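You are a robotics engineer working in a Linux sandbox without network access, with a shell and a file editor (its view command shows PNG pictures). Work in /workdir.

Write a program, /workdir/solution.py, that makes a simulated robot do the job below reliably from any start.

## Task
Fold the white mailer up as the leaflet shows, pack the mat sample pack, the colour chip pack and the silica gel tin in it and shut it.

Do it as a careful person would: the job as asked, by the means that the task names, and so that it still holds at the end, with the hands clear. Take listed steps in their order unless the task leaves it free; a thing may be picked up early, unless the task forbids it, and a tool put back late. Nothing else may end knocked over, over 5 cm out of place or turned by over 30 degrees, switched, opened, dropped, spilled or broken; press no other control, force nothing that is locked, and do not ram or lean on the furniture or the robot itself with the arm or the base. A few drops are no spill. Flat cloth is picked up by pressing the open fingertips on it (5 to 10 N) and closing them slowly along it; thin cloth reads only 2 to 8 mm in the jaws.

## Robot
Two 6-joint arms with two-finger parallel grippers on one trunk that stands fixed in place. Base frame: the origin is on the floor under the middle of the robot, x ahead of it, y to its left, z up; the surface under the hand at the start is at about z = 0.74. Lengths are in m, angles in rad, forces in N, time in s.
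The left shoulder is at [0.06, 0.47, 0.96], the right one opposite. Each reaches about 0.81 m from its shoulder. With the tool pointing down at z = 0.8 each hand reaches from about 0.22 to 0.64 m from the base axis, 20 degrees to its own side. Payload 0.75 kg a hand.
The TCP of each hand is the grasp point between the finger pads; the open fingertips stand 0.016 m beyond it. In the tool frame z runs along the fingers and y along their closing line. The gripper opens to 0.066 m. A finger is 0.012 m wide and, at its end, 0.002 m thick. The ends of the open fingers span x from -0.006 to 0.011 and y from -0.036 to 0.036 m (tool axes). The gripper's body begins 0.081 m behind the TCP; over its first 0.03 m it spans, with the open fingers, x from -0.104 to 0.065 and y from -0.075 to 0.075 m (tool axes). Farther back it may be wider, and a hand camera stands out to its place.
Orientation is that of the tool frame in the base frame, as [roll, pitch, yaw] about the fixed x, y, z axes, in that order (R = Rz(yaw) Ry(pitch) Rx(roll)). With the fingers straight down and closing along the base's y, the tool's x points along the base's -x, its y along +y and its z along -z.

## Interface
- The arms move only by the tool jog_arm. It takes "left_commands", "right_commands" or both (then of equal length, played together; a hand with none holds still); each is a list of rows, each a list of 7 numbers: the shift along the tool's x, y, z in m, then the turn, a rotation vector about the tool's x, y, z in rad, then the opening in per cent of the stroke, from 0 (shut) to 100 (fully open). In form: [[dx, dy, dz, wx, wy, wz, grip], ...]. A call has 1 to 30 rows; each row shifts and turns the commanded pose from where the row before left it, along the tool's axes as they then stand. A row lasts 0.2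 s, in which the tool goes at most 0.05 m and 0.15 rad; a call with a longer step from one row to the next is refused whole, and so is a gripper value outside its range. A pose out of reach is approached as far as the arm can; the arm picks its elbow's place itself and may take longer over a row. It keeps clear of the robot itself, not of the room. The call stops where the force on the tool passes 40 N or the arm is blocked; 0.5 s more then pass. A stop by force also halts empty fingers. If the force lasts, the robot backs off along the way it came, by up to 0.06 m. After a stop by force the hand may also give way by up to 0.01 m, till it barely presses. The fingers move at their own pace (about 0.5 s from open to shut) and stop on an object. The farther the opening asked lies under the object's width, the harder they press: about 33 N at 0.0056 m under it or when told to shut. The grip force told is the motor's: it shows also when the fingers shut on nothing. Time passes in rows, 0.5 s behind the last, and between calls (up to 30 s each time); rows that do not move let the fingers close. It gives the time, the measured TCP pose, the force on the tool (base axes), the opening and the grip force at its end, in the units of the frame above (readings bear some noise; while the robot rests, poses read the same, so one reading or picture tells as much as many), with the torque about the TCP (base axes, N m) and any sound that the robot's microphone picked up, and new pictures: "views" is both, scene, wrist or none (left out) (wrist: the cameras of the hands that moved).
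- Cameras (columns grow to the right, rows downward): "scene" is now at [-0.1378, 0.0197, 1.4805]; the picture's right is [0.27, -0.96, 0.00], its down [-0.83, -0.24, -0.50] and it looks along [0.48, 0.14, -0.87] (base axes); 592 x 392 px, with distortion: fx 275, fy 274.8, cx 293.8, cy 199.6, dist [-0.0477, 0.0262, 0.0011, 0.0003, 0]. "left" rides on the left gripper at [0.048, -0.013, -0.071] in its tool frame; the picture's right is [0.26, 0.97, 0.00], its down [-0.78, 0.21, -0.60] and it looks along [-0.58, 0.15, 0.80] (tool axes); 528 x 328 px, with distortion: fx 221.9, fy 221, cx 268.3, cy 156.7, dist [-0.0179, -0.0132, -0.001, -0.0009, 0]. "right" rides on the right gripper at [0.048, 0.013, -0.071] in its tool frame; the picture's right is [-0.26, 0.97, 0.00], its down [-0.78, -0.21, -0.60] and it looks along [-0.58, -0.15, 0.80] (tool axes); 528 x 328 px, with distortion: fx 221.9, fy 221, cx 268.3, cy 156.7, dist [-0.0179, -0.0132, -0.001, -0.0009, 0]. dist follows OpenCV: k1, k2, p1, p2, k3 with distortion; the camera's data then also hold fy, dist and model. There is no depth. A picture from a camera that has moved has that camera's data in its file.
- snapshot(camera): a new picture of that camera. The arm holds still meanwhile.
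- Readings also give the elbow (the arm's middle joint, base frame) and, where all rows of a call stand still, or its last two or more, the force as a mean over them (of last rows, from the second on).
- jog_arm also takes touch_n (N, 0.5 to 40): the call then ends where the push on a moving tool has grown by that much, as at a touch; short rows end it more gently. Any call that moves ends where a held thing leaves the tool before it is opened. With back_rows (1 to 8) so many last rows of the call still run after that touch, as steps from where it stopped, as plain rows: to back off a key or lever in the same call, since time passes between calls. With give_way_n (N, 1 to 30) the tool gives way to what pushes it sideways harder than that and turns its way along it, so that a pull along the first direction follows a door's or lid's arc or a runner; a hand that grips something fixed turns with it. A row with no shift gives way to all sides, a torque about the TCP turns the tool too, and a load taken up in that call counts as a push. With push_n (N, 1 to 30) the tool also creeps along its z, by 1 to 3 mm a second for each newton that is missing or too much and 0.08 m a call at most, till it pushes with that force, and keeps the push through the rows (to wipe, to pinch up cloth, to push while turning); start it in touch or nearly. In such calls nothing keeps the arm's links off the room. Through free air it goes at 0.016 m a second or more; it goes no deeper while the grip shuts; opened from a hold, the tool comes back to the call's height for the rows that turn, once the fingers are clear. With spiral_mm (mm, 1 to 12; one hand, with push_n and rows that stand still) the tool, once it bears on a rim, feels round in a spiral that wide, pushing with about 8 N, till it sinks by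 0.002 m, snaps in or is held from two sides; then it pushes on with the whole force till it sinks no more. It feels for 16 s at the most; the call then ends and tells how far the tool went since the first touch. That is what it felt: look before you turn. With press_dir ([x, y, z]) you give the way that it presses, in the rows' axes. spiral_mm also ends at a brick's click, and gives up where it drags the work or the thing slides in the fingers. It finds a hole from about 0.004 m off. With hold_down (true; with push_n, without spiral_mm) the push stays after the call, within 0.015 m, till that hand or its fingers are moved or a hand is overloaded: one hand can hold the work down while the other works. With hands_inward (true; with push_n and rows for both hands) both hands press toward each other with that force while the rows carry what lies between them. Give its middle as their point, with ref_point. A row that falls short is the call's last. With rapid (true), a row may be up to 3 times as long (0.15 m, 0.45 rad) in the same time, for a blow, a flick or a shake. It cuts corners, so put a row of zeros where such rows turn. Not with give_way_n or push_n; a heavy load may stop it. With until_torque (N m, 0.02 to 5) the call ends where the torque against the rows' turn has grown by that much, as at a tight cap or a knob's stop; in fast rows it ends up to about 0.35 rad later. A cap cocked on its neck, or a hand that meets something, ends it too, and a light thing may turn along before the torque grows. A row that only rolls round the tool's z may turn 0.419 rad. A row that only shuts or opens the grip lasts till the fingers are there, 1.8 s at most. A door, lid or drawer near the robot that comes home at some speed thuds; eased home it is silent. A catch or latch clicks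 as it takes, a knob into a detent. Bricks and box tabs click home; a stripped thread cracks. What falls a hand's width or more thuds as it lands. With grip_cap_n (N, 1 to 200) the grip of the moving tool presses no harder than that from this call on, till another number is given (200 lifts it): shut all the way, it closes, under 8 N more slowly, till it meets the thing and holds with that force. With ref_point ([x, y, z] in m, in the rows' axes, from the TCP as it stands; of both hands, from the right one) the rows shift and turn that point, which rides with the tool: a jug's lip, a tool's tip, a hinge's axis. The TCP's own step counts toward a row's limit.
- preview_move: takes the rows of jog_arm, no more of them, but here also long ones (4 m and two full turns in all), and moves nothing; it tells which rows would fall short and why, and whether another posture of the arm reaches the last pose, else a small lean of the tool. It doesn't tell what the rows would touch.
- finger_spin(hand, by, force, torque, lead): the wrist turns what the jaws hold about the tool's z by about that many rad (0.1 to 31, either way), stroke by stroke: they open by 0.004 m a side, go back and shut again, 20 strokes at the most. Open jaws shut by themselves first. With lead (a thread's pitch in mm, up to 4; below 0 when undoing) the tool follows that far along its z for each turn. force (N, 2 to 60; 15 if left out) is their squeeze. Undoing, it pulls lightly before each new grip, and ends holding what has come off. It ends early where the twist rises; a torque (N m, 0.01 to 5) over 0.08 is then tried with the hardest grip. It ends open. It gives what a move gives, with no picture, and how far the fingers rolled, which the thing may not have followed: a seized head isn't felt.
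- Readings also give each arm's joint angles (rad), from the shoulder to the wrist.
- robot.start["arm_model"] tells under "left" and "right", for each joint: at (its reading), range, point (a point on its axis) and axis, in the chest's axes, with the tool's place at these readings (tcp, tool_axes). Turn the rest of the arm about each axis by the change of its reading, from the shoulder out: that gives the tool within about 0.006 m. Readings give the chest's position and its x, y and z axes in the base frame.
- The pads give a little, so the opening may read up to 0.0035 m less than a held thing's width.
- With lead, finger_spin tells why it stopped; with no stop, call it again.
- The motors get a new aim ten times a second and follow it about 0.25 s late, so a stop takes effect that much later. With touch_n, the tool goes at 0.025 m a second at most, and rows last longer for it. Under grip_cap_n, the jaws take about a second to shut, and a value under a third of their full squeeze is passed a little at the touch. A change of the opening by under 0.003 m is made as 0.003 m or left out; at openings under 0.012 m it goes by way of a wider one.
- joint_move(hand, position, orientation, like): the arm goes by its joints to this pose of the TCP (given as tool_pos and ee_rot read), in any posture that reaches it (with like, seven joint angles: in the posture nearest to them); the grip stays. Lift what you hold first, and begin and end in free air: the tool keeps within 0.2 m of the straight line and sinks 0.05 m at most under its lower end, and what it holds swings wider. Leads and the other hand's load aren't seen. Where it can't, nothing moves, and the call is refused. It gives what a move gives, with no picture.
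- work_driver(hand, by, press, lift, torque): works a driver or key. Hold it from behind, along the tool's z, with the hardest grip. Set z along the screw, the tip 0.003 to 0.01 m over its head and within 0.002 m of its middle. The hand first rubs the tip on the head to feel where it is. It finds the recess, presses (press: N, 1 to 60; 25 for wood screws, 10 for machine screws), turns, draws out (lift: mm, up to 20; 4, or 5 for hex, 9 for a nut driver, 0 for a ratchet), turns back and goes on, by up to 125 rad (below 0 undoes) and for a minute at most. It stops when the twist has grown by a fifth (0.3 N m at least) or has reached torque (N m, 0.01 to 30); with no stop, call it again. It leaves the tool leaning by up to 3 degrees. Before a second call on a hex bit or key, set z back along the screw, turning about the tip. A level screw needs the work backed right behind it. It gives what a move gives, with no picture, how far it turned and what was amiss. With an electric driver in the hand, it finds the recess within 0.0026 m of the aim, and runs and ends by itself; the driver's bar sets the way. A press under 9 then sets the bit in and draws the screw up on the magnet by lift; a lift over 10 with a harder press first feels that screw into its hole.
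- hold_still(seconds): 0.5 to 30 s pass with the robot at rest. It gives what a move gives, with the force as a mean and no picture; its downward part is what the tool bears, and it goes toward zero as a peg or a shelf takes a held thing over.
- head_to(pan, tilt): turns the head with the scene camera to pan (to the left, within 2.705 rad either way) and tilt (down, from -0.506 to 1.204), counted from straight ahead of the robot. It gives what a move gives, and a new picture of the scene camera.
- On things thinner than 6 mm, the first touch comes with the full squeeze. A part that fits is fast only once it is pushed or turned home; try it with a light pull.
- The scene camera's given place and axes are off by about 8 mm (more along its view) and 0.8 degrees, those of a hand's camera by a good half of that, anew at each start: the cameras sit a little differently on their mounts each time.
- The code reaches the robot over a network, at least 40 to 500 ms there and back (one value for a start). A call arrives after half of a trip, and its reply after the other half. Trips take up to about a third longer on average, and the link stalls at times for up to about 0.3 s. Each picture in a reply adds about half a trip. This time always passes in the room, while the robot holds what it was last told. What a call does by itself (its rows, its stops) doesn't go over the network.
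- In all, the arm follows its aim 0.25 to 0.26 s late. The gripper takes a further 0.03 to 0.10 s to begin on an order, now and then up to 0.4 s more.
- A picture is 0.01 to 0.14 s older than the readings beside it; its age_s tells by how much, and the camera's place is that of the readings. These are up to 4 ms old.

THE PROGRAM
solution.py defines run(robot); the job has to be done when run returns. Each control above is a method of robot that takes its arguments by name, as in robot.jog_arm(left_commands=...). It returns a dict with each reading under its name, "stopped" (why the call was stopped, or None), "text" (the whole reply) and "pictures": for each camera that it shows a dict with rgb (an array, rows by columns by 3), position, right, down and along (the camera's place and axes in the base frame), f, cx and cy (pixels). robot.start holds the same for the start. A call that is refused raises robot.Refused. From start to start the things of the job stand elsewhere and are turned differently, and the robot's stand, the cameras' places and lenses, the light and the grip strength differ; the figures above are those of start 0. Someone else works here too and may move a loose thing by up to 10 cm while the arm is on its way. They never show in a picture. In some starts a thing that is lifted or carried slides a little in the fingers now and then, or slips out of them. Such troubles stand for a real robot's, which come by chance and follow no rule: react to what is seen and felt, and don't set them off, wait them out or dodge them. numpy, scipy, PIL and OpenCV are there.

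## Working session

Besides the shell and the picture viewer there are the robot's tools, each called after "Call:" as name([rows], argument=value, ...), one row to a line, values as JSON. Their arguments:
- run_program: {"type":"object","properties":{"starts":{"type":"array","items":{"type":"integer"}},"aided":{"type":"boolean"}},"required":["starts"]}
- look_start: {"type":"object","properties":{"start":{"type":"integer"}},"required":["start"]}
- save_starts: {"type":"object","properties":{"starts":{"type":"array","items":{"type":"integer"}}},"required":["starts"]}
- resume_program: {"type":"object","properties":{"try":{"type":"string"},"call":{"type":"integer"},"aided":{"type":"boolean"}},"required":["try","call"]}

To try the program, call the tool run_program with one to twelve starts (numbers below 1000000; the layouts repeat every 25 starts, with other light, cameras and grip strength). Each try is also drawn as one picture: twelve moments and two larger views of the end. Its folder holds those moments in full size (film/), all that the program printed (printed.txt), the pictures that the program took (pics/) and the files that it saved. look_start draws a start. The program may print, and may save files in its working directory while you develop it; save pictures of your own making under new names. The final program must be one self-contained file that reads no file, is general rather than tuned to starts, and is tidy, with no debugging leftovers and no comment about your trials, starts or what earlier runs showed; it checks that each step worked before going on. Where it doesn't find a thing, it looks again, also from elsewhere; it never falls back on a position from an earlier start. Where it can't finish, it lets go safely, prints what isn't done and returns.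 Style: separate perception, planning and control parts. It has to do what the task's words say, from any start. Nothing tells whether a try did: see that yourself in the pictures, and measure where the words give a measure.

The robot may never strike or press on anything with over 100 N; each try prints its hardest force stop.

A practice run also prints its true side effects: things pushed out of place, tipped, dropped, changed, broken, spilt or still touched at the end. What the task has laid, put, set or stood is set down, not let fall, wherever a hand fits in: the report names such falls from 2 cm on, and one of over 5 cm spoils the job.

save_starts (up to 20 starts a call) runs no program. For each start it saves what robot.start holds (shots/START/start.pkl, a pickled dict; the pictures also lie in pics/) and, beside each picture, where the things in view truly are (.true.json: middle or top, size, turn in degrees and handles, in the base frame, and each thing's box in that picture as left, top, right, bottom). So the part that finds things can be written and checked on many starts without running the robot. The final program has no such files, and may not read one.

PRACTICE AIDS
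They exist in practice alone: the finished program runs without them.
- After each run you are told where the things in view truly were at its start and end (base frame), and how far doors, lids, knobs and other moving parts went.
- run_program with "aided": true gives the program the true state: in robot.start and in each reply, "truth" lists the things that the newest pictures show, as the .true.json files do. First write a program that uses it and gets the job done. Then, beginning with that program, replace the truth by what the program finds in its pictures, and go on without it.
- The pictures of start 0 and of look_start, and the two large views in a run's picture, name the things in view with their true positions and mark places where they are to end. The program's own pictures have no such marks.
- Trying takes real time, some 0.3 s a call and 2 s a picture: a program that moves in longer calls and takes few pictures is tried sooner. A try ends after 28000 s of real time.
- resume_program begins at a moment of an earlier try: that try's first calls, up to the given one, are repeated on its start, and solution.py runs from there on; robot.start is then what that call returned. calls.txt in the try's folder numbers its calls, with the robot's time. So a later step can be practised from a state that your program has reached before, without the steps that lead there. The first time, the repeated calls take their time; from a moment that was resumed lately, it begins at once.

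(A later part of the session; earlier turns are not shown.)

```bash
cd /workdir; python3 -c "
import json,pickle,numpy as np
for i in range(25):
    T={}
    for c in ['scene','left','right']:
        for t in json.load(open(f'shots/{i}/pics/000_{c}.true.json'))['things']: T[t['name']]=t
    m=T['white mailer']
    print(i,m['centre'],m['size'],m['yaw'], T['white mailer inside']['size'] if 'white mailer inside' in T else None, ' | '.join(f'{n[:4]} {T[n].get(\"centre\")[:2]} {T[n].get(\"yaw\")}' for n in sorted(T) if 'mailer' not in n))
    if i<4:
        a=np.radians(m['yaw']);R=np.array([[np.cos(a),np.sin(a)],[-np.sin(a),np.cos(a)]])
        for n in sorted(T):
            if 'mailer' in n and 'pivot' in T[n]:
                t=T[n]; f=lambda p:np.round(1000*R@(np.array(p[:2])-m['centre'][:2]))
                print('     ',n,f(t['centre']),f(t['pivot']),np.round(R@t['axis'][:2],1),[f(h) for h in t.get('handles',[])],t['now'],t['shut_open'])
print(set(tuple(t['size']) for i in range(25) for t in json.load(open(f'shots/{i}/pics/000_scene.true.json'))['things'] if 'size' in t))
"
```

```text
0 [0.358, 0.015, 0.741] [0.196, 0.105, 0.003] -119.0 [0.152, 0.078] colo [0.315, 0.342] 50.0 | mat  [0.509, -0.293] -3.0 | sili [0.536, 0.235] -117.0
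      white mailer front wall [ -1. -83.] [ -0. -53.] [-1.  0.] [] 0.0 [90.0, 0.0]
      white mailer left back ear [-118.   82.] [-95.  85.] [0. 1.] [array([-135.,   78.])] 0.0 [90.0, 0.0]
      white mailer left front ear [-119.  -81.] [-96. -83.] [0. 1.] [array([-136.,  -77.])] -0.0 [90.0, 0.0]
      white mailer left inner wall [-196.    1.] [-167.    1.] [0. 1.] [array([-218.,    1.])] 0.0 [90.0, 0.0]
      white mailer left outer wall [-129.    0.] [-98.   0.] [0. 1.] [] -0.0 [90.0, 0.0]
      white mailer left wall top [-163.    1.] [-159.    1.] [0. 1.] [] 0.0 [90.0, 0.0]
      white mailer right back ear [119.  81.] [96. 83.] [-0. -1.] [array([136.,  77.])] 0.0 [90.0, 0.0]
      white mailer right front ear [118. -82.] [ 94. -85.] [-0. -1.] [array([135., -78.])] -0.0 [90.0, 0.0]
      white mailer right inner wall [196.  -1.] [166.  -1.] [-0. -1.] [array([218.,  -1.])] 0.0 [90.0, 0.0]
      white mailer right outer wall [129.  -1.] [98. -0.] [-0. -1.] [] -0.0 [90.0, 0.0]
      white mailer right wall top [163.  -1.] [159.  -1.] [-0. -1.] [] 0.0 [90.0, 0.0]
1 [0.471, 0.023, 0.741] [0.196, 0.105, 0.003] 69.0 [0.152, 0.078] colo [0.38, 0.337] 89.0 | mat  [0.342, -0.341] -159.0 | sili [0.606, 0.306] -153.0
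      white mailer back wall [-1. 83.] [ 0. 53.] [1. 0.] [] -0.0 [90.0, 0.0]
      white mailer left back ear [-118.   81.] [-95.  83.] [-0.  1.] [array([-136.,   77.])] 0.0 [90.0, 0.0]
      white mailer left front ear [-117.  -82.] [-94. -84.] [-0.  1.] [array([-135.,  -79.])] -0.0 [90.0, 0.0]
      white mailer left inner wall [-196.   -1.] [-166.   -0.] [-0.  1.] [array([-218.,   -1.])] 0.0 [90.0, 0.0]
      white mailer left lid wing [-110.  164.] [-88. 162.] [-0.  1.] [array([-132.,  174.])] 0.0 [90.0, 0.0]
      white mailer left outer wall [-129.   -0.] [-98.  -0.] [-0.  1.] [] -0.0 [90.0, 0.0]
      white mailer left wall top [-163.   -0.] [-159.   -1.] [-0.  1.] [] 0.0 [90.0, 0.0]
      white mailer lid [ -1. 165.] [ -1. 113.] [1. 0.] [] -0.0 [90.0, 0.0]
      white mailer right back ear [118.  82.] [94. 84.] [ 0. -1.] [array([135.,  79.])] 0.0 [90.0, 0.0]
      white mailer right lid wing [109. 165.] [ 86. 163.] [ 0. -1.] [array([130., 175.])] 0.0 [90.0, 0.0]
      white mailer tuck flap [ -1. 242.] [ -1. 215.] [1. 0.] [array([ -1., 261.])] -0.0 [90.0, 0.0]
2 [0.324, -0.12, 0.741] [0.196, 0.105, 0.003] -132.0 [0.152, 0.078] colo [0.425, 0.288] -54.0 | mat  [0.402, -0.416] 45.0 | sili [0.511, 0.147] -39.0
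      white mailer back wall [-1. 83.] [-0. 52.] [1. 0.] [] -0.0 [90.0, 0.0]
      white mailer front wall [  1. -83.] [  0. -52.] [-1. -0.] [] 0.0 [90.0, 0.0]
      white mailer left back ear [-118.   81.] [-96.  83.] [-0.  1.] [array([-136.,   77.])] 0.0 [90.0, 0.0]
      white mailer left front ear [-117.  -82.] [-94. -85.] [-0.  1.] [array([-135.,  -79.])] -0.0 [90.0, 0.0]
      white mailer left inner wall [-196.   -2.] [-166.   -1.] [-0.  1.] [array([-218.,   -1.])] 0.0 [90.0, 0.0]
      white mailer left outer wall [-130.   -1.] [-98.  -1.] [-0.  1.] [] -0.0 [90.0, 0.0]
      white mailer left wall top [-163.   -1.] [-159.   -1.] [-0.  1.] [] 0.0 [90.0, 0.0]
      white mailer right back ear [117.  82.] [94. 84.] [ 0. -1.] [array([135.,  79.])] 0.0 [90.0, 0.0]
      white mailer right front ear [118. -81.] [ 95. -84.] [ 0. -1.] [array([136., -77.])] -0.0 [90.0, 0.0]
      white mailer right outer wall [129.   0.] [98.  1.] [ 0. -1.] [] -0.0 [90.0, 0.0]
      white mailer right wall top [163.   1.] [159.   1.] [ 0. -1.] [] 0.0 [90.0, 0.0]
3 [0.395, 0.149, 0.741] [0.196, 0.105, 0.003] 96.0 [0.152, 0.078] colo [0.317, 0.409] -133.0 | mat  [0.427, -0.337] 158.0 | sili [0.507, 0.401] 135.0
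      white mailer back wall [ 1. 83.] [ 0. 52.] [ 1. -0.] [] -0.0 [90.0, 0.0]
      white mailer front wall [  0. -82.] [  1. -52.] [-1.  0.] [] 0.0 [90.0, 0.0]
      white mailer left back ear [-118.   82.] [-95.  83.] [0. 1.] [array([-135.,   77.])] 0.0 [90.0, 0.0]
      white mailer left front ear [-118.  -81.] [-94. -84.] [0. 1.] [array([-135.,  -77.])] -0.0 [90.0, 0.0]
      white mailer left inner wall [-196.    0.] [-166.    0.] [0. 1.] [array([-218.,   -0.])] 0.0 [90.0, 0.0]
      white mailer left lid wing [-109.  164.] [-86. 163.] [0. 1.] [array([-130.,  175.])] 0.0 [90.0, 0.0]
      white mailer left outer wall [-129.    0.] [-98.   0.] [0. 1.] [] -0.0 [90.0, 0.0]
      white mailer left wall top [-163.    0.] [-159.   -0.] [0. 1.] [] 0.0 [90.0, 0.0]
      white mailer lid [  0. 165.] [ -0. 114.] [ 1. -0.] [] -0.0 [90.0, 0.0]
      white mailer right inner wall [196.  -0.] [166.  -0.] [-0. -1.] [array([218.,   0.])] 0.0 [90.0, 0.0]
      white mailer right wall top [163.  -0.] [160.   0.] [-0. -1.] [] 0.0 [90.0, 0.0]
4 [0.317, 0.014, 0.741] [0.196, 0.105, 0.003] -81.0 [0.152, 0.078] colo [0.463, 0.312] 12.0 | mat  [0.493, -0.233] -106.0 | sili [0.326, 0.387] 12.0
5 [0.268, 0.029, 0.741] [0.196, 0.105, 0.003] -99.0 [0.152, 0.078] colo [0.528, 0.235] 35.0 | mat  [0.519, -0.276] 151.0 | sili [0.358, 0.313] -143.0
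6 [0.356, -0.043, 0.741] [0.196, 0.105, 0.003] -142.0 [0.152, 0.078] colo [0.303, 0.26] -153.0 | mat  [0.337, -0.43] -19.0 | sili [0.55, 0.212] -124.0
7 [0.354, 0.041, 0.741] [0.196, 0.105, 0.003] -92.0 [0.152, 0.078] colo [0.417, 0.331] -97.0 | mat  [0.621, -0.254] 118.0 | sili [0.554, 0.305] -56.0
8 [0.353, 0.098, 0.741] [0.196, 0.105, 0.003] -87.0 [0.152, 0.078] colo [0.42, 0.376] -178.0 | mat  [0.463, -0.273] 69.0 | sili [0.547, 0.313] -76.0
9 [0.319, -0.071, 0.741] [0.196, 0.105, 0.003] -99.0 [0.152, 0.078] colo [0.458, 0.301] 87.0 | mat  [0.496, -0.332] 89.0 | sili [0.563, 0.183] 127.0
10 [0.311, -0.034, 0.741] [0.196, 0.105, 0.003] -94.0 [0.152, 0.078] colo [0.396, 0.365] 145.0 | mat  [0.466, -0.268] -172.0 | sili [0.528, 0.152] -104.0
11 [0.343, 0.028, 0.741] [0.196, 0.105, 0.003] -139.0 [0.152, 0.078] colo [0.338, 0.248] 172.0 | mat  [0.356, -0.311] 77.0 | sili [0.543, 0.305] -175.0
12 [0.364, -0.024, 0.741] [0.196, 0.105, 0.003] -20.0 [0.152, 0.078] colo [0.227, 0.161] 173.0 | mat  [0.386, -0.34] -8.0 | sili [0.252, 0.241] -155.0
13 [0.304, 0.121, 0.741] [0.196, 0.105, 0.003] -56.0 [0.152, 0.078] colo [0.279, 0.522] 142.0 | mat  [0.415, -0.188] 44.0 | sili [0.474, 0.408] -151.0
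14 [0.374, 0.02, 0.741] [0.196, 0.105, 0.003] -101.0 [0.152, 0.078] colo [0.347, 0.344] 88.0 | mat  [0.541, -0.278] -102.0 | sili [0.512, 0.252] 140.0
15 [0.388, 0.041, 0.741] [0.196, 0.105, 0.003] -66.0 [0.152, 0.078] colo [0.456, 0.432] 26.0 | mat  [0.534, -0.23] -137.0 | sili [0.631, 0.436] 129.0
16 [0.43, -0.067, 0.741] [0.196, 0.105, 0.003] 120.0 [0.152, 0.078] colo [0.353, 0.383] -41.0 | mat  [0.508, -0.347] 46.0 | sili [0.471, 0.176] -32.0
17 [0.343, 0.16, 0.741] [0.196, 0.105, 0.003] -74.0 [0.152, 0.078] colo [0.501, 0.464] -104.0 | mat  [0.351, -0.203] -24.0 | sili [0.612, 0.362] -10.0
18 [0.352, 0.003, 0.741] [0.196, 0.105, 0.003] -94.0 [0.152, 0.078] colo [0.281, 0.351] 123.0 | mat  [0.623, -0.295] 3.0 | sili [0.416, 0.298] 15.0
19 [0.326, 0.087, 0.741] [0.196, 0.105, 0.003] -80.0 [0.152, 0.078] colo [0.255, 0.383] -162.0 | mat  [0.456, -0.218] 65.0 | sili [0.454, 0.344] 165.0
20 [0.287, -0.006, 0.741] [0.196, 0.105, 0.003] -82.0 [0.152, 0.078] colo [0.326, 0.32] 149.0 | mat  [0.475, -0.277] 54.0 | sili [0.436, 0.221] 26.0
21 [0.351, 0.118, 0.741] [0.196, 0.105, 0.003] -112.0 [0.152, 0.078] colo [0.541, 0.266] -85.0 | mat  [0.533, -0.353] -102.0 | sili [0.442, 0.432] 78.0
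22 [0.365, -0.135, 0.741] [0.196, 0.105, 0.003] -84.0 [0.152, 0.078] colo [0.449, 0.233] -52.0 | mat  [0.478, -0.423] -179.0 | sili [0.603, 0.112] -112.0
23 [0.273, -0.023, 0.741] [0.196, 0.105, 0.003] -92.0 [0.152, 0.078] colo [0.265, 0.313] 101.0 | mat  [0.539, -0.395] 86.0 | sili [0.515, 0.195] -83.0
24 [0.331, 0.057, 0.741] [0.196, 0.105, 0.003] -92.0 [0.152, 0.078] colo [0.494, 0.244] 26.0 | mat  [0.515, -0.262] 73.0 | sili [0.415, 0.365] 150.0
{(0.1, 0.05, 0.016), (0.065, 0.04, 0.016), (0.152, 0.078), (0.196, 0.105, 0.003), (0.13, 0.055, 0.016)}
```

```bash
cd /workdir; cat > solution.py <<'EOF'
import numpy as np, pickle
from scipy.spatial.transform import Rotation as Rot

def pose(r, h):
    return np.array(r[h+'_tool_pos'], float), Rot.from_euler('xyz', r[h+'_ee_rot']).as_matrix()

def rows_to(p0, R0, p1, R1, grip, v=0.04, w=0.13):
    rv = Rot.from_matrix(R0.T@R1).as_rotvec()
    n = max(1, int(np.ceil(max(np.linalg.norm(p1-p0)/v, np.linalg.norm(rv)/w))))
    rows=[]; R=R0
    for i in range(n):
        rows.append(list(R.T@(p1-p0)/n)+list(rv/n)+[grip])
        R=R@Rot.from_rotvec(rv/n).as_matrix()
    return rows
def frame(z, x):
    z=np.array(z,float); z/=np.linalg.norm(z); x=np.array(x,float); x-=z*(x@z); x/=np.linalg.norm(x)
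    return np.c_[x,np.cross(z,x),z]

def run(robot):
    r = robot.start
    print(r.keys())
    print(r.get('truth'))
    cmd={h:pose(r,h) for h in ('left','right')}
    def go(h,p,R,g=100,views='none'):
        p=np.array(p,float)
        rows=rows_to(*cmd[h],p,R,g)
        r=robot.jog_arm(**{h+'_commands':rows},views=views)
        cmd[h]=(p,R)
        q,S=pose(r,h)
        print(h,p,'err',np.round((q-p)*1000,1),np.round(np.degrees(Rot.from_matrix(S@R.T).as_rotvec()),1),r['stopped'],r[h+'_contact_force'],r[h+'_joint angles'])
        return r
    down=frame([0,0,-1],[-1,0,0])
    go('left',[0.3,0.4,1.0],down)
    go('right',[0.3,-0.4,1.0],down)
    r=robot.head_to(pan=0,tilt=0.8)
    print(r['text'])
    r=go('right',[0.5,-0.1,1.0],frame([1,0,0.2],[0,0,1]) ,views='both')
    print(r['text'])
    print(r.get('truth'))
    r=go('right',[0.62,-0.1,0.93],frame([1,0,0.1],[0,0,1]) ,views='both')
    r=go('right',[0.62,-0.0,0.93],frame([1,0,0.1],[0,0,1]) ,views='both')
    r=go('right',[0.62,-0.2,0.93],frame([1,0,0.1],[0,0,1]) ,views='both')
    r=go('right',[0.4,-0.1,0.95],frame([1,0,-1],[0,0,1]) ,views='both')
    r=go('right',[0.35,-0.1,0.85],frame([1,0,-1],[0,0,1]) ,g=0,views='both')
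    r=go('right',[0.35,-0.1,0.80],frame([1,0,-1],[0,0,1]) ,g=50,views='both')
EOF
```

```text
(no output)
```

Call:
run_program(starts=[7], aided=true)

```text
start 7: the program ran to its end; ended at 22 s after 10 calls; force stops 0; side effects: none; picture: runs/003_start7/film.png
truly, at the start (base frame, m): white mailer middle [0.354, 0.041, 0.741], turned -92.0 degrees; mat sample pack middle [0.621, -0.254, 0.748], turned 118.0 degrees; white mailer inside top [0.358, 0.041, 0.743], turned -92.0 degrees; colour chip pack middle [0.417, 0.331, 0.748], turned -97.0 degrees; silica gel tin middle [0.554, 0.305, 0.748], turned -56.0 degrees; white mailer left inner wall middle [0.36, 0.237, 0.741], turned to 0.0 degrees (shut 90.0, open 0.0); white mailer right front ear middle [0.269, -0.075, 0.741], turned to -0.0 degrees (shut 90.0, open 0.0); white mailer right outer wall middle [0.351, -0.088, 0.741], turned to -0.0 degrees (shut 90.0, open 0.0); white mailer left wall top middle [0.359, 0.204, 0.741], turned to 0.0 degrees (shut 90.0, open 0.0); white mailer right wall top middle [0.35, -0.122, 0.741], turned to 0.0 degrees (shut 90.0, open 0.0); white mailer right inner wall middle [0.349, -0.155, 0.741], turned to 0.0 degrees (shut 90.0, open 0.0); white mailer front wall middle [0.272, 0.043, 0.741], turned to -0.0 degrees (shut 90.0, open 0.0); white mailer left back ear middle [0.439, 0.156, 0.741], turned to 0.0 degrees (shut 90.0, open 0.0); white mailer left outer wall middle [0.358, 0.17, 0.741], turned to -0.0 degrees (shut 90.0, open 0.0); white mailer left lid wing middle [0.522, 0.145, 0.741], turned to 0.0 degrees (shut 90.0, open 0.0); white mailer right back ear middle [0.433, -0.079, 0.741], turned to 0.0 degrees (shut 90.0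, open 0.0)
truly, at the end (base frame, m): white mailer middle [0.354, 0.041, 0.741], turned -92.0 degrees; mat sample pack middle [0.621, -0.254, 0.748], turned 118.0 degrees; white mailer inside top [0.358, 0.041, 0.743], turned -92.0 degrees; colour chip pack middle [0.417, 0.331, 0.748], turned -97.0 degrees; silica gel tin middle [0.554, 0.305, 0.748], turned -56.0 degrees; white mailer right outer wall middle [0.351, -0.088, 0.741], turned to -0.0 degrees (shut 90.0, open 0.0); white mailer right wall top middle [0.35, -0.122, 0.741], turned to 0.0 degrees (shut 90.0, open 0.0); white mailer right inner wall middle [0.349, -0.155, 0.741], turned to 0.0 degrees (shut 90.0, open 0.0); white mailer right back ear middle [0.433, -0.079, 0.741], turned to 0.0 degrees (shut 90.0, open 0.0); white mailer right front ear middle [0.269, -0.075, 0.741], turned to -0.0 degrees (shut 90.0, open 0.0); white mailer back wall middle [0.438, 0.038, 0.741], turned to -0.0 degrees (shut 90.0, open 0.0); white mailer front wall middle [0.272, 0.043, 0.741], turned to -0.0 degrees (shut 90.0, open 0.0); white mailer right lid wing middle [0.516, -0.073, 0.741], turned to 0.0 degrees (shut 90.0, open 0.0); white mailer lid middle [0.519, 0.036, 0.741], turned to -0.0 degrees (shut 90.0, open 0.0); white mailer left outer wall middle [0.358, 0.17, 0.741], turned to -0.0 degrees (shut 90.0, open 0.0); white mailer left back ear middle [0.439, 0.156, 0.741], turned to 0.0 degrees (shut 90.0, open 0.0)
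truly, parts that move: white mailer left inner wall turns from 90 (shut) to 0 (open) degrees: 0 at the start, 0 to 0 on the way, 0 at the end; white mailer right front ear turns from 90 (shut) to 0 (open) degrees: -0 at the start, -0 to -0 on the way, -0 at the end; white mailer right outer wall turns from 90 (shut) to 0 (open) degrees: -0 at the start, -0 to -0 on the way, -0 at the end; white mailer left wall top turns from 90 (shut) to 0 (open) degrees: 0 at the start, 0 to 0 on the way, 0 at the end; white mailer right wall top turns from 90 (shut) to 0 (open) degrees: 0 at the start, 0 to 0 on the way, 0 at the end; white mailer right inner wall turns from 90 (shut) to 0 (open) degrees: 0 at the start, 0 to 0 on the way, 0 at the end; white mailer front wall turns from 90 (shut) to 0 (open) degrees: -0 at the start, -0 to -0 on the way, -0 at the end; white mailer left back ear turns from 90 (shut) to 0 (open) degrees: 0 at the start, 0 to 0 on the way, 0 at the end
0.468, 0.038, 0.741], 'now': -0.0, 'shut_open': [90.0, 0.0]}, {'name': 'white mailer back wall', 'centre': [0.438, 0.038, 0.741], 'moves': 'turns', 'axis': [-0.03, -1.0, 0.0], 'pivot': [0.407, 0.039, 0.741], 'now': -0.0, 'shut_open': [90.0, 0.0]}, {'name': 'white mailer right outer wall', 'centre': [0.351, -0.088, 0.741], 'moves': 'turns', 'axis': [-1.0, 0.03, 0.0], 'pivot': [0.352, -0.057, 0.741], 'now': -0.0, 'shut_open': [90.0, 0.0]}, {'name': 'white mailer left inner wall', 'centre': [0.36, 0.237, 0.741], 'handles': [[0.361, 0.259, 0.741]], 'moves': 'turns', 'axis': [1.0, -0.03, 0.0], 'pivot': [0.359, 0.207, 0.741], 'now': 0.0, 'shut_open': [90.0, 0.0]}, {'name': 'white mailer right wall top', 'centre': [0.35, -0.122, 0.741], 'moves': 'turns', 'axis': [-1.0, 0.03, 0.0], 'pivot': [0.35, -0.118, 0.741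], 'now': 0.0, 'shut_open': [90.0, 0.0]}, {'name': 'white mailer tuck flap', 'centre': [0.597, 0.034, 0.741], 'handles': [[0.616, 0.033, 0.741]], 'moves': 'turns', 'axis': [-0.03, -1.0, 0.0], 'pivot': [0.569, 0.035, 0.741], 'now': -0.0, 'shut_open': [90.0, 0.0]}, {'name': 'white mailer right inner wall', 'centre': [0.349, -0.155, 0.741], 'handles': [[0.348, -0.178, 0.741]], 'moves': 'turns', 'axis': [-1.0, 0.03, 0.0], 'pivot': [0.35, -0.125, 0.741], 'now': 0.0, 'shut_open': [90.0, 0.0]}, {'name': 'white mailer left wall top', 'centre': [0.359, 0.204, 0.741], 'moves': 'turns', 'axis': [1.0, -0.03, 0.0], 'pivot': [0.359, 0.2, 0.741], 'now': 0.0, 'shut_open': [90.0, 0.0]}, {'name': 'white mailer left outer wall', 'centre': [0.358, 0.17, 0.741], 'moves': 'turns', 'axis': [1.0, -0.03, 0.0], 'pivot': [0.357, 0.139, 0.741], 'now': -0.0, 'shut_open': [90.0, 0.0]}]
right [ 0.62 -0.1   0.93] err [-0.3 -3.6 -1.9] [ 0.6  0.3 -0.2] None [-4.1, -3.7, 2.2] [0.794, 0.932, 0.0, 1.29, -2.18, 1.054, -0.703]
right [ 0.62 -0.    0.93] err [-3.4 -3.   1.7] [-0.1  0.2  0.3] None [-5.3, -7.2, 2.0] [0.916, 1.222, 0.0, 0.668, -1.918, 0.988, -1.117]
right [ 0.62 -0.2   0.93] err [  1.5  -7.1 -12.8] [ 0.   1.3 -0.3] None [3.9, 3.2, -3.8] [0.63, 0.784, 0.0, 1.653, -2.412, 1.091, -0.449]
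right [ 0.4  -0.1   0.95] err [-2.6 -5.6 -9.9] [-0.7  0.7  0.3] None [0.0, -0.7, -3.1] [1.075, 0.323, 0.0, 1.744, -0.918, 0.89, -1.541]
right [ 0.35 -0.1   0.85] err [ 0.6 -0.6  8.2] [ 1.1 -0.3 -0.1] None [-0.4, 1.1, 1.1] [1.187, 0.435, 0.0, 1.904, -1.126, 0.813, -1.122]
right [ 0.35 -0.1   0.8 ] err [ 2.2 -0.2  6.6] [ 0.7 -0.6 -0.1] None [0.9, 0.9, 1.1] [1.185, 0.565, 0.0, 1.906, -1.253, 0.766, -0.951]
```

```bash
cd /workdir; ls runs/003_start7 runs/003_start7/*/; cat runs/003_start7/calls.txt; cut -c1-260 runs/003_start7/printed.txt | head -30
```

```text
runs/003_start7:
calls.txt
film
film.png
pics
printed.txt
solution.py

runs/003_start7/film/:
00_0s.png
01_5s.png
02_11s.png
03_11s.png
04_13s.png
05_14s.png
06_16s.png
07_19s.png
08_20s.png
09_20s.png
10_22s.png
11_22s.png

runs/003_start7/pics/:
000_left.json
000_left.png
000_right.json
000_right.png
000_scene.json
000_scene.png
003_scene.json
003_scene.png
004_right.json
004_right.png
004_scene.json
004_scene.png
005_right.json
005_right.png
005_scene.json
005_scene.png
006_right.json
006_right.png
006_scene.json
006_scene.png
007_right.json
007_right.png
007_scene.json
007_scene.png
008_right.json
008_right.png
008_scene.json
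008_scene.png
009_right.json
009_right.png
009_scene.json
009_scene.png
010_right.json
010_right.png
010_scene.json
010_scene.png
1 1.6 s jog_arm
2 4.1 s jog_arm
3 5.5 s head_to
4 11.2 s jog_arm
5 13.0 s jog_arm
6 14.4 s jog_arm
7 16.3 s jog_arm
8 18.7 s jog_arm
9 20.2 s jog_arm
10 21.6 s jog_arm
dict_keys(['stopped', 'text', 'clock', 'left_tool_pos', 'left_ee_rot', 'left_contact_force', 'left_torque', 'left_opening', 'left_grasp_force', 'left_joint angles', 'left_elbow', 'right_tool_pos', 'right_ee_rot', 'right_contact_force', 'right_torque', 'right_o
[{'name': 'white mailer', 'centre': [0.354, 0.041, 0.741], 'size': [0.196, 0.105, 0.003], 'yaw': -92.0, 'tilt': 0, 'foot_top_z': [0.74, 0.743]}, {'name': 'mat sample pack', 'centre': [0.621, -0.254, 0.748], 'size': [0.13, 0.055, 0.016], 'yaw': 118.0, 'tilt': 0
left [0.3 0.4 1. ] err [ 2.2 -0.8 -1.5] [ 0.  -0.3  0.2] None [3.1, -1.3, 1.0] [0.286, -0.332, 0.0, 2.121, -0.002, 1.349, 0.288]
right [ 0.3 -0.4  1. ] err [ 0.5  1.  -1. ] [ 0.7  0.5 -0.1] None [2.7, 0.6, 0.8] [0.278, -0.33, 0.0, 2.117, 0.014, 1.361, 0.274]
clock: 5.5
left_tool_pos: [0.3011, 0.3993, 0.9977]
left_ee_rot: [3.14, 0.004, -3.14]
left_contact_force: [1.8, -0.8, -0.3]
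left_torque: [-0.04, -0.06, -0.02]
left_opening: 0.066
left_grasp_force: 0.1
left_joint angles: [0.286, -0.333, 0.0, 2.124, -0.002, 1.349, 0.288]
left_elbow: [0.02, 0.482, 1.2629]
right_tool_pos: [0.3001, -0.3989, 0.9983]
right_ee_rot: [3.129, -0.009, 3.14]
right_contact_force: [2.6, 1.7, 1.2]
right_torque: [-0.08, 0.11, 0.0]
right_opening: 0.066
right_grasp_force: 0.1
right_joint angles: [0.276, -0.332, 0.0, 2.121, 0.014, 1.36, 0.274]
right_elbow: [0.0199, -0.4809, 1.263]
chest position: [-0.0001, -0.0, 0.96]
chest axes: [[1.0, 0.0, 0.0], [0.0, 1.0, 0.0], [0.0, 0.0, 1.0]]
head pan, tilt: [0.0, 0.799]
right [ 0.5 -0.1  1. ] err [0.3 0.4 3.6] [ 0.9  0.  -0.6] None [-0.4, 0.0, 0.2] [0.991, 0.63, 0.0, 1.682, -2.114, 1.312, -0.684]
clock: 11.2
left_tool_pos: [0.3005, 0.3993, 0.9975]
left_ee_rot: [3.14, 0.002, -3.14]
left_contact_force: [1.9, -0.2, -0.8]
left_torque: [-0.06, -0.03, 0.01]
```

View /workdir/runs/003_start7/film.png

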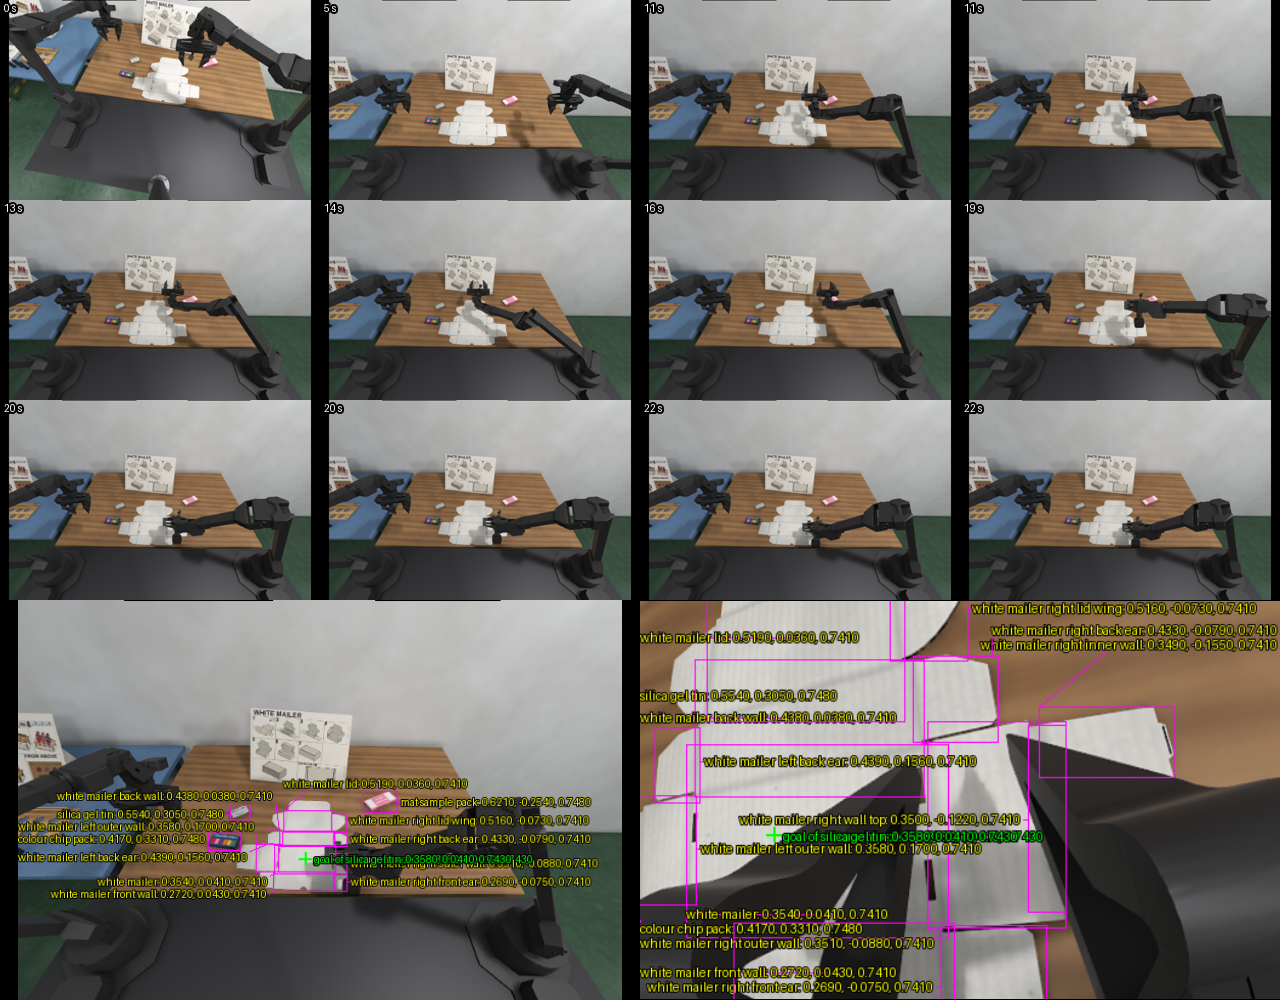

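```bash
cd /workdir; cat > mont.py <<'EOF'
import sys,glob
from PIL import Image, ImageDraw
# mont.py out cols scale files...
out,cols,sc=sys.argv[1],int(sys.argv[2]),float(sys.argv[3])
fs=sys.argv[4:]
ims=[Image.open(f).convert('RGB') for f in fs]
w=int(max(i.width for i in ims)*sc);h=int(max(i.height for i in ims)*sc)
W=Image.new('RGB',(w*cols,h*((len(ims)+cols-1)//cols)))
for j,(f,i) in enumerate(zip(fs,ims)):
    i=i.resize((int(i.width*sc),int(i.height*sc)),Image.LANCZOS)
    ImageDraw.Draw(i).text((3,3),f.split('/')[-1][:-4],fill=(255,255,0))
    W.paste(i,((j%cols)*w,(j//cols)*h))
W.save(out)
EOF
python3 mont.py v/a.png 2 1.7 runs/003_start7/pics/00{4,5,6,7,8,9}_right.png
```

```text
(no output)
```

View /workdir/v/a.png

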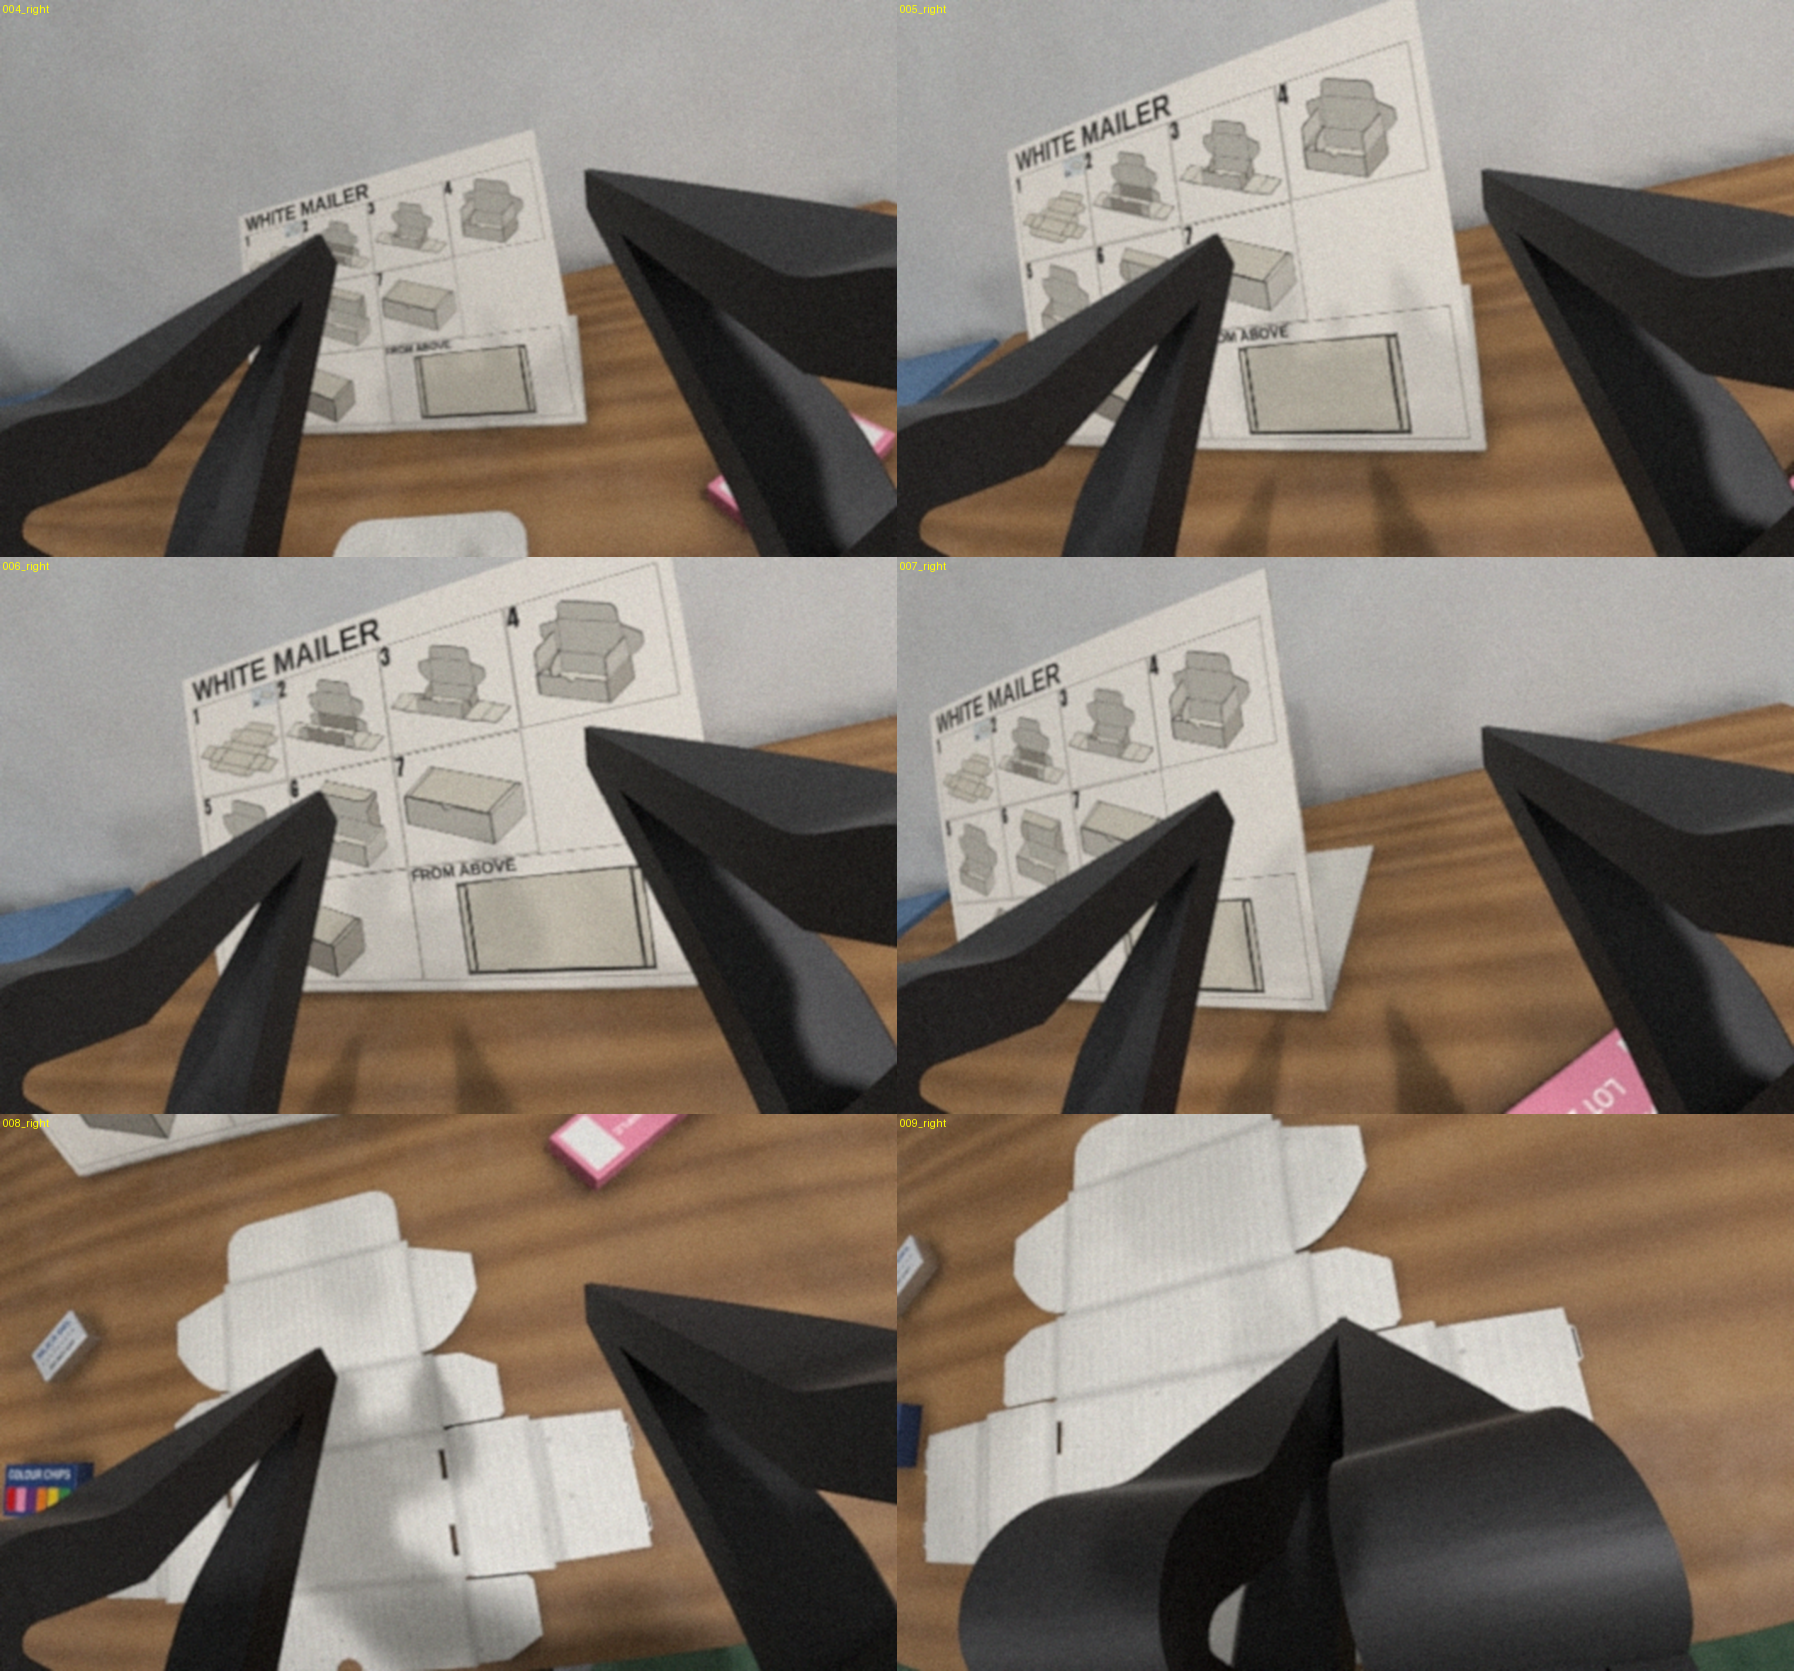

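```bash
cd /workdir; cat > devbase.py <<'EOF'
import numpy as np, pickle, os, time
from scipy.spatial.transform import Rotation as Rot
np.set_printoptions(precision=1, suppress=True, linewidth=200)
LOG=[]
_f=open('log.txt','w')
def log(*a): print(*a,file=_f,flush=True)
def pose(r, h):
    return np.array(r[h+'_tool_pos'], float), Rot.from_euler('xyz', r[h+'_ee_rot']).as_matrix()

def rows_to(p0, R0, p1, R1, grip, v=0.04, w=0.13):
    rv = Rot.from_matrix(R0.T@R1).as_rotvec()
    n = max(1, int(np.ceil(max(np.linalg.norm(p1-p0)/v, np.linalg.norm(rv)/w))))
    rows=[]; R=R0
    for i in range(n):
        rows.append(list(R.T@(p1-p0)/n)+list(rv/n)+[grip])
        R=R@Rot.from_rotvec(rv/n).as_matrix()
    return rows
def frame(z, x):
    z=np.array(z,float); z/=np.linalg.norm(z); x=np.array(x,float); x-=z*(x@z); x/=np.linalg.norm(x)
    return np.c_[x,np.cross(z,x),z]
class Dev:
    def __init__(s,robot):
        s.robot=robot; s.r=robot.start; LOG.append(s.r)
        s.cmd={h:pose(s.r,h) for h in ('left','right')}
        s.g={h:100 for h in s.cmd}
    def call(s,name,**k):
        s.r=getattr(s.robot,name)(**k); LOG.append(s.r); return s.r
    def go(s,h,p=None,R=None,g=None,views='none',v=0.04,w=0.13,d=None,**k):
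        p=s.cmd[h][0] if p is None else np.array(p,float)
        if d is not None: p=p+np.array(d)
        R=s.cmd[h][1] if R is None else R
        if g is not None: s.g[h]=g
        rows=rows_to(*s.cmd[h],p,R,s.g[h],v,w)
        for i in range(0,len(rows),30):
            r=s.call('jog_arm',**{h+'_commands':rows[i:i+30]},views=views if i+30>=len(rows) else 'none',**k)
        s.cmd[h]=(p,R)
        q,S=pose(r,h)
        log(len(LOG)-1,h[0],p*1000,'err',(q-p)*1000,np.degrees(Rot.from_matrix(S@R.T).as_rotvec()),'F',r[h+'_contact_force'],r['stopped'] or '')
        return r
    def save(s):
        pickle.dump(LOG,open('log.pkl','wb'))
EOF
cat > exp.py <<'EOF'
def run(robot):
    t0=time.time()
    print(os.getcwd(), os.path.exists('/workdir/devbase.py'))
    D=Dev(robot); go=D.go
    down=frame([0,0,-1],[-1,0,0])
    go('left',[0.3,0.4,1.0],down)
    go('right',[0.4,-0.2,0.85],down)
    for i in range(3): go('right')
    for ax in range(3):
        for sg in (1,-1):
            for i in range(5): go('right',d=np.eye(3)[ax]*0.002*sg)
    log('time',time.time()-t0)
    D.call('head_to',pan=0,tilt=1.0)
    c=np.array([0.40,0.04,0.74])
    for h,sg in (('right',-1),('left',1)):
        for (x,y,z,tz,tx) in [(0.36,0.0,1.0,[0.7,0,-1],[0,0,1]),(0.30,0.1,0.92,[0.7,0,-1],[0,0,1]),(0.30,-0.1,0.92,[0.7,0,-1],[0,0,1]),(0.48,0.0,0.92,[0.7,0,-1],[0,0,1]),
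                              (0.38,0.1,0.92,[0,-0.7*sg,-1],[0,0,1]),(0.38,0.1,0.85,[0,-1.5*sg,-1],[0,0,1]),(0.35,0.2,0.85,[0,0,-1],[0,sg,0]),(0.32,0.05,0.90,[0,0,-1],[-1,0,0])]:
            go(h,[x,0.04+sg*y,z],frame(tz,tx),views='wrist')
        go(h,[0.3,0.4*sg,1.0],down)
    log('time',time.time()-t0)
    # fingers seen from the other hand
    go('left',[0.40,0.0,0.86],frame([0,-1,0],[0,0,1]),g=100)
    go('right',[0.40,-0.0,0.97],frame([0,0.7,-1],[0,0,1]),views='both')
    go('left',g=0); D.call('snapshot',camera='right')
    go('left',R=frame([0,-1,0],[1,0,0])); D.call('snapshot',camera='right')
    go('right',[0.40,0.06,1.04],views='both')
    go('left',R=frame([0,-1,0],[0,0,1])); D.call('snapshot',camera='right')
    go('left',g=100); D.call('snapshot',camera='right')
    go('right',[0.3,-0.3,1.04]); go('left',[0.35,0.3,0.9],down,g=0)
    go('right',[0.66,0.1,0.95],frame([1,0,0.1],[0,0,1]) ,g=100,views='both')
    go('left',[0.35,0.3,0.9]);go('right',[0.3,-0.3,1.04],down)
    go('left',[0.62,0.14,1.0],frame([1,0,0.3],[0,0,1]) ,g=100,views='wrist')
    go('left',[0.68,0.14,1.0],views='wrist')
    go('left',[0.68,0.12,0.94],views='wrist')
    go('right',[0.35,-0.3,0.80],down,g=0)
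    r=go('right',d=[0,0,-0.06],touch_n=3); log(r['text'])
    go('right');go('right',d=[0,0,0.01]);go('right',d=[0,0,0.01])
    log('time',time.time()-t0)
    D.save()
EOF
cat devbase.py exp.py > solution.py
```

```text
(no output)
```

Call:
run_program(starts=[7], aided=true)

```text
start 7: the program ran to its end; ended at 112 s after 78 calls; force stops 0; side effects: none; picture: runs/004_start7/film.png
truly, at the start (base frame, m): white mailer middle [0.354, 0.041, 0.741], turned -92.0 degrees; mat sample pack middle [0.621, -0.254, 0.748], turned 118.0 degrees; white mailer inside top [0.358, 0.041, 0.743], turned -92.0 degrees; colour chip pack middle [0.417, 0.331, 0.748], turned -97.0 degrees; silica gel tin middle [0.554, 0.305, 0.748], turned -56.0 degrees; white mailer left inner wall middle [0.36, 0.237, 0.741], turned to 0.0 degrees (shut 90.0, open 0.0); white mailer right front ear middle [0.269, -0.075, 0.741], turned to -0.0 degrees (shut 90.0, open 0.0); white mailer right outer wall middle [0.351, -0.088, 0.741], turned to -0.0 degrees (shut 90.0, open 0.0); white mailer left wall top middle [0.359, 0.204, 0.741], turned to 0.0 degrees (shut 90.0, open 0.0); white mailer right wall top middle [0.35, -0.122, 0.741], turned to 0.0 degrees (shut 90.0, open 0.0); white mailer right inner wall middle [0.349, -0.155, 0.741], turned to 0.0 degrees (shut 90.0, open 0.0); white mailer front wall middle [0.272, 0.043, 0.741], turned to -0.0 degrees (shut 90.0, open 0.0); white mailer left back ear middle [0.439, 0.156, 0.741], turned to 0.0 degrees (shut 90.0, open 0.0); white mailer left outer wall middle [0.358, 0.17, 0.741], turned to -0.0 degrees (shut 90.0, open 0.0); white mailer left lid wing middle [0.522, 0.145, 0.741], turned to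 0.0 degrees (shut 90.0, open 0.0); white mailer right back ear middle [0.433, -0.079, 0.741], turned to 0.0 degrees (shut 90.0, open 0.0)
truly, at the end (base frame, m): white mailer middle [0.354, 0.041, 0.741], turned -92.0 degrees; mat sample pack middle [0.621, -0.254, 0.748], turned 118.0 degrees; colour chip pack middle [0.417, 0.331, 0.748], turned -97.0 degrees; silica gel tin middle [0.554, 0.305, 0.748], turned -56.0 degrees; white mailer right front ear middle [0.269, -0.075, 0.741], turned to -0.0 degrees (shut 90.0, open 0.0); white mailer right outer wall middle [0.351, -0.088, 0.741], turned to -0.0 degrees (shut 90.0, open 0.0); white mailer right wall top middle [0.35, -0.122, 0.741], turned to 0.0 degrees (shut 90.0, open 0.0); white mailer front wall middle [0.272, 0.043, 0.741], turned to -0.0 degrees (shut 90.0, open 0.0); white mailer right inner wall middle [0.349, -0.155, 0.741], turned to 0.0 degrees (shut 90.0, open 0.0); white mailer right back ear middle [0.433, -0.079, 0.741], turned to 0.0 degrees (shut 90.0, open 0.0); white mailer back wall middle [0.438, 0.038, 0.741], turned to -0.0 degrees (shut 90.0, open 0.0); white mailer left front ear middle [0.276, 0.161, 0.741], turned to -0.0 degrees (shut 90.0, open 0.0); white mailer left outer wall middle [0.358, 0.17, 0.741], turned to -0.0 degrees (shut 90.0, open 0.0); white mailer right lid wing middle [0.516, -0.073, 0.741], turned to 0.0 degrees (shut 90.0, open 0.0); white mailer left wall top middle [0.359, 0.204, 0.741], turned to 0.0 degrees (shut 90.0, open 0.0); white mailer lid middle [0.519, 0.036, 0.741], turned to -0.0 degrees (shut 90.0, open 0.0)
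truly, parts that move: white mailer left inner wall turns from 90 (shut) to 0 (open) degrees: 0 at the start, 0 to 0 on the way, 0 at the end; white mailer right front ear turns from 90 (shut) to 0 (open) degrees: -0 at the start, -0 to -0 on the way, -0 at the end; white mailer right outer wall turns from 90 (shut) to 0 (open) degrees: -0 at the start, -0 to -0 on the way, -0 at the end; white mailer left wall top turns from 90 (shut) to 0 (open) degrees: 0 at the start, 0 to 0 on the way, 0 at the end; white mailer right wall top turns from 90 (shut) to 0 (open) degrees: 0 at the start, 0 to 0 on the way, 0 at the end; white mailer right inner wall turns from 90 (shut) to 0 (open) degrees: 0 at the start, 0 to 0 on the way, 0 at the end; white mailer front wall turns from 90 (shut) to 0 (open) degrees: -0 at the start, -0 to -0 on the way, -0 at the end; white mailer left back ear turns from 90 (shut) to 0 (open) degrees: 0 at the start, 0 to 0 on the way, 0 at the end
/workdir/runs/004_start7 True
```

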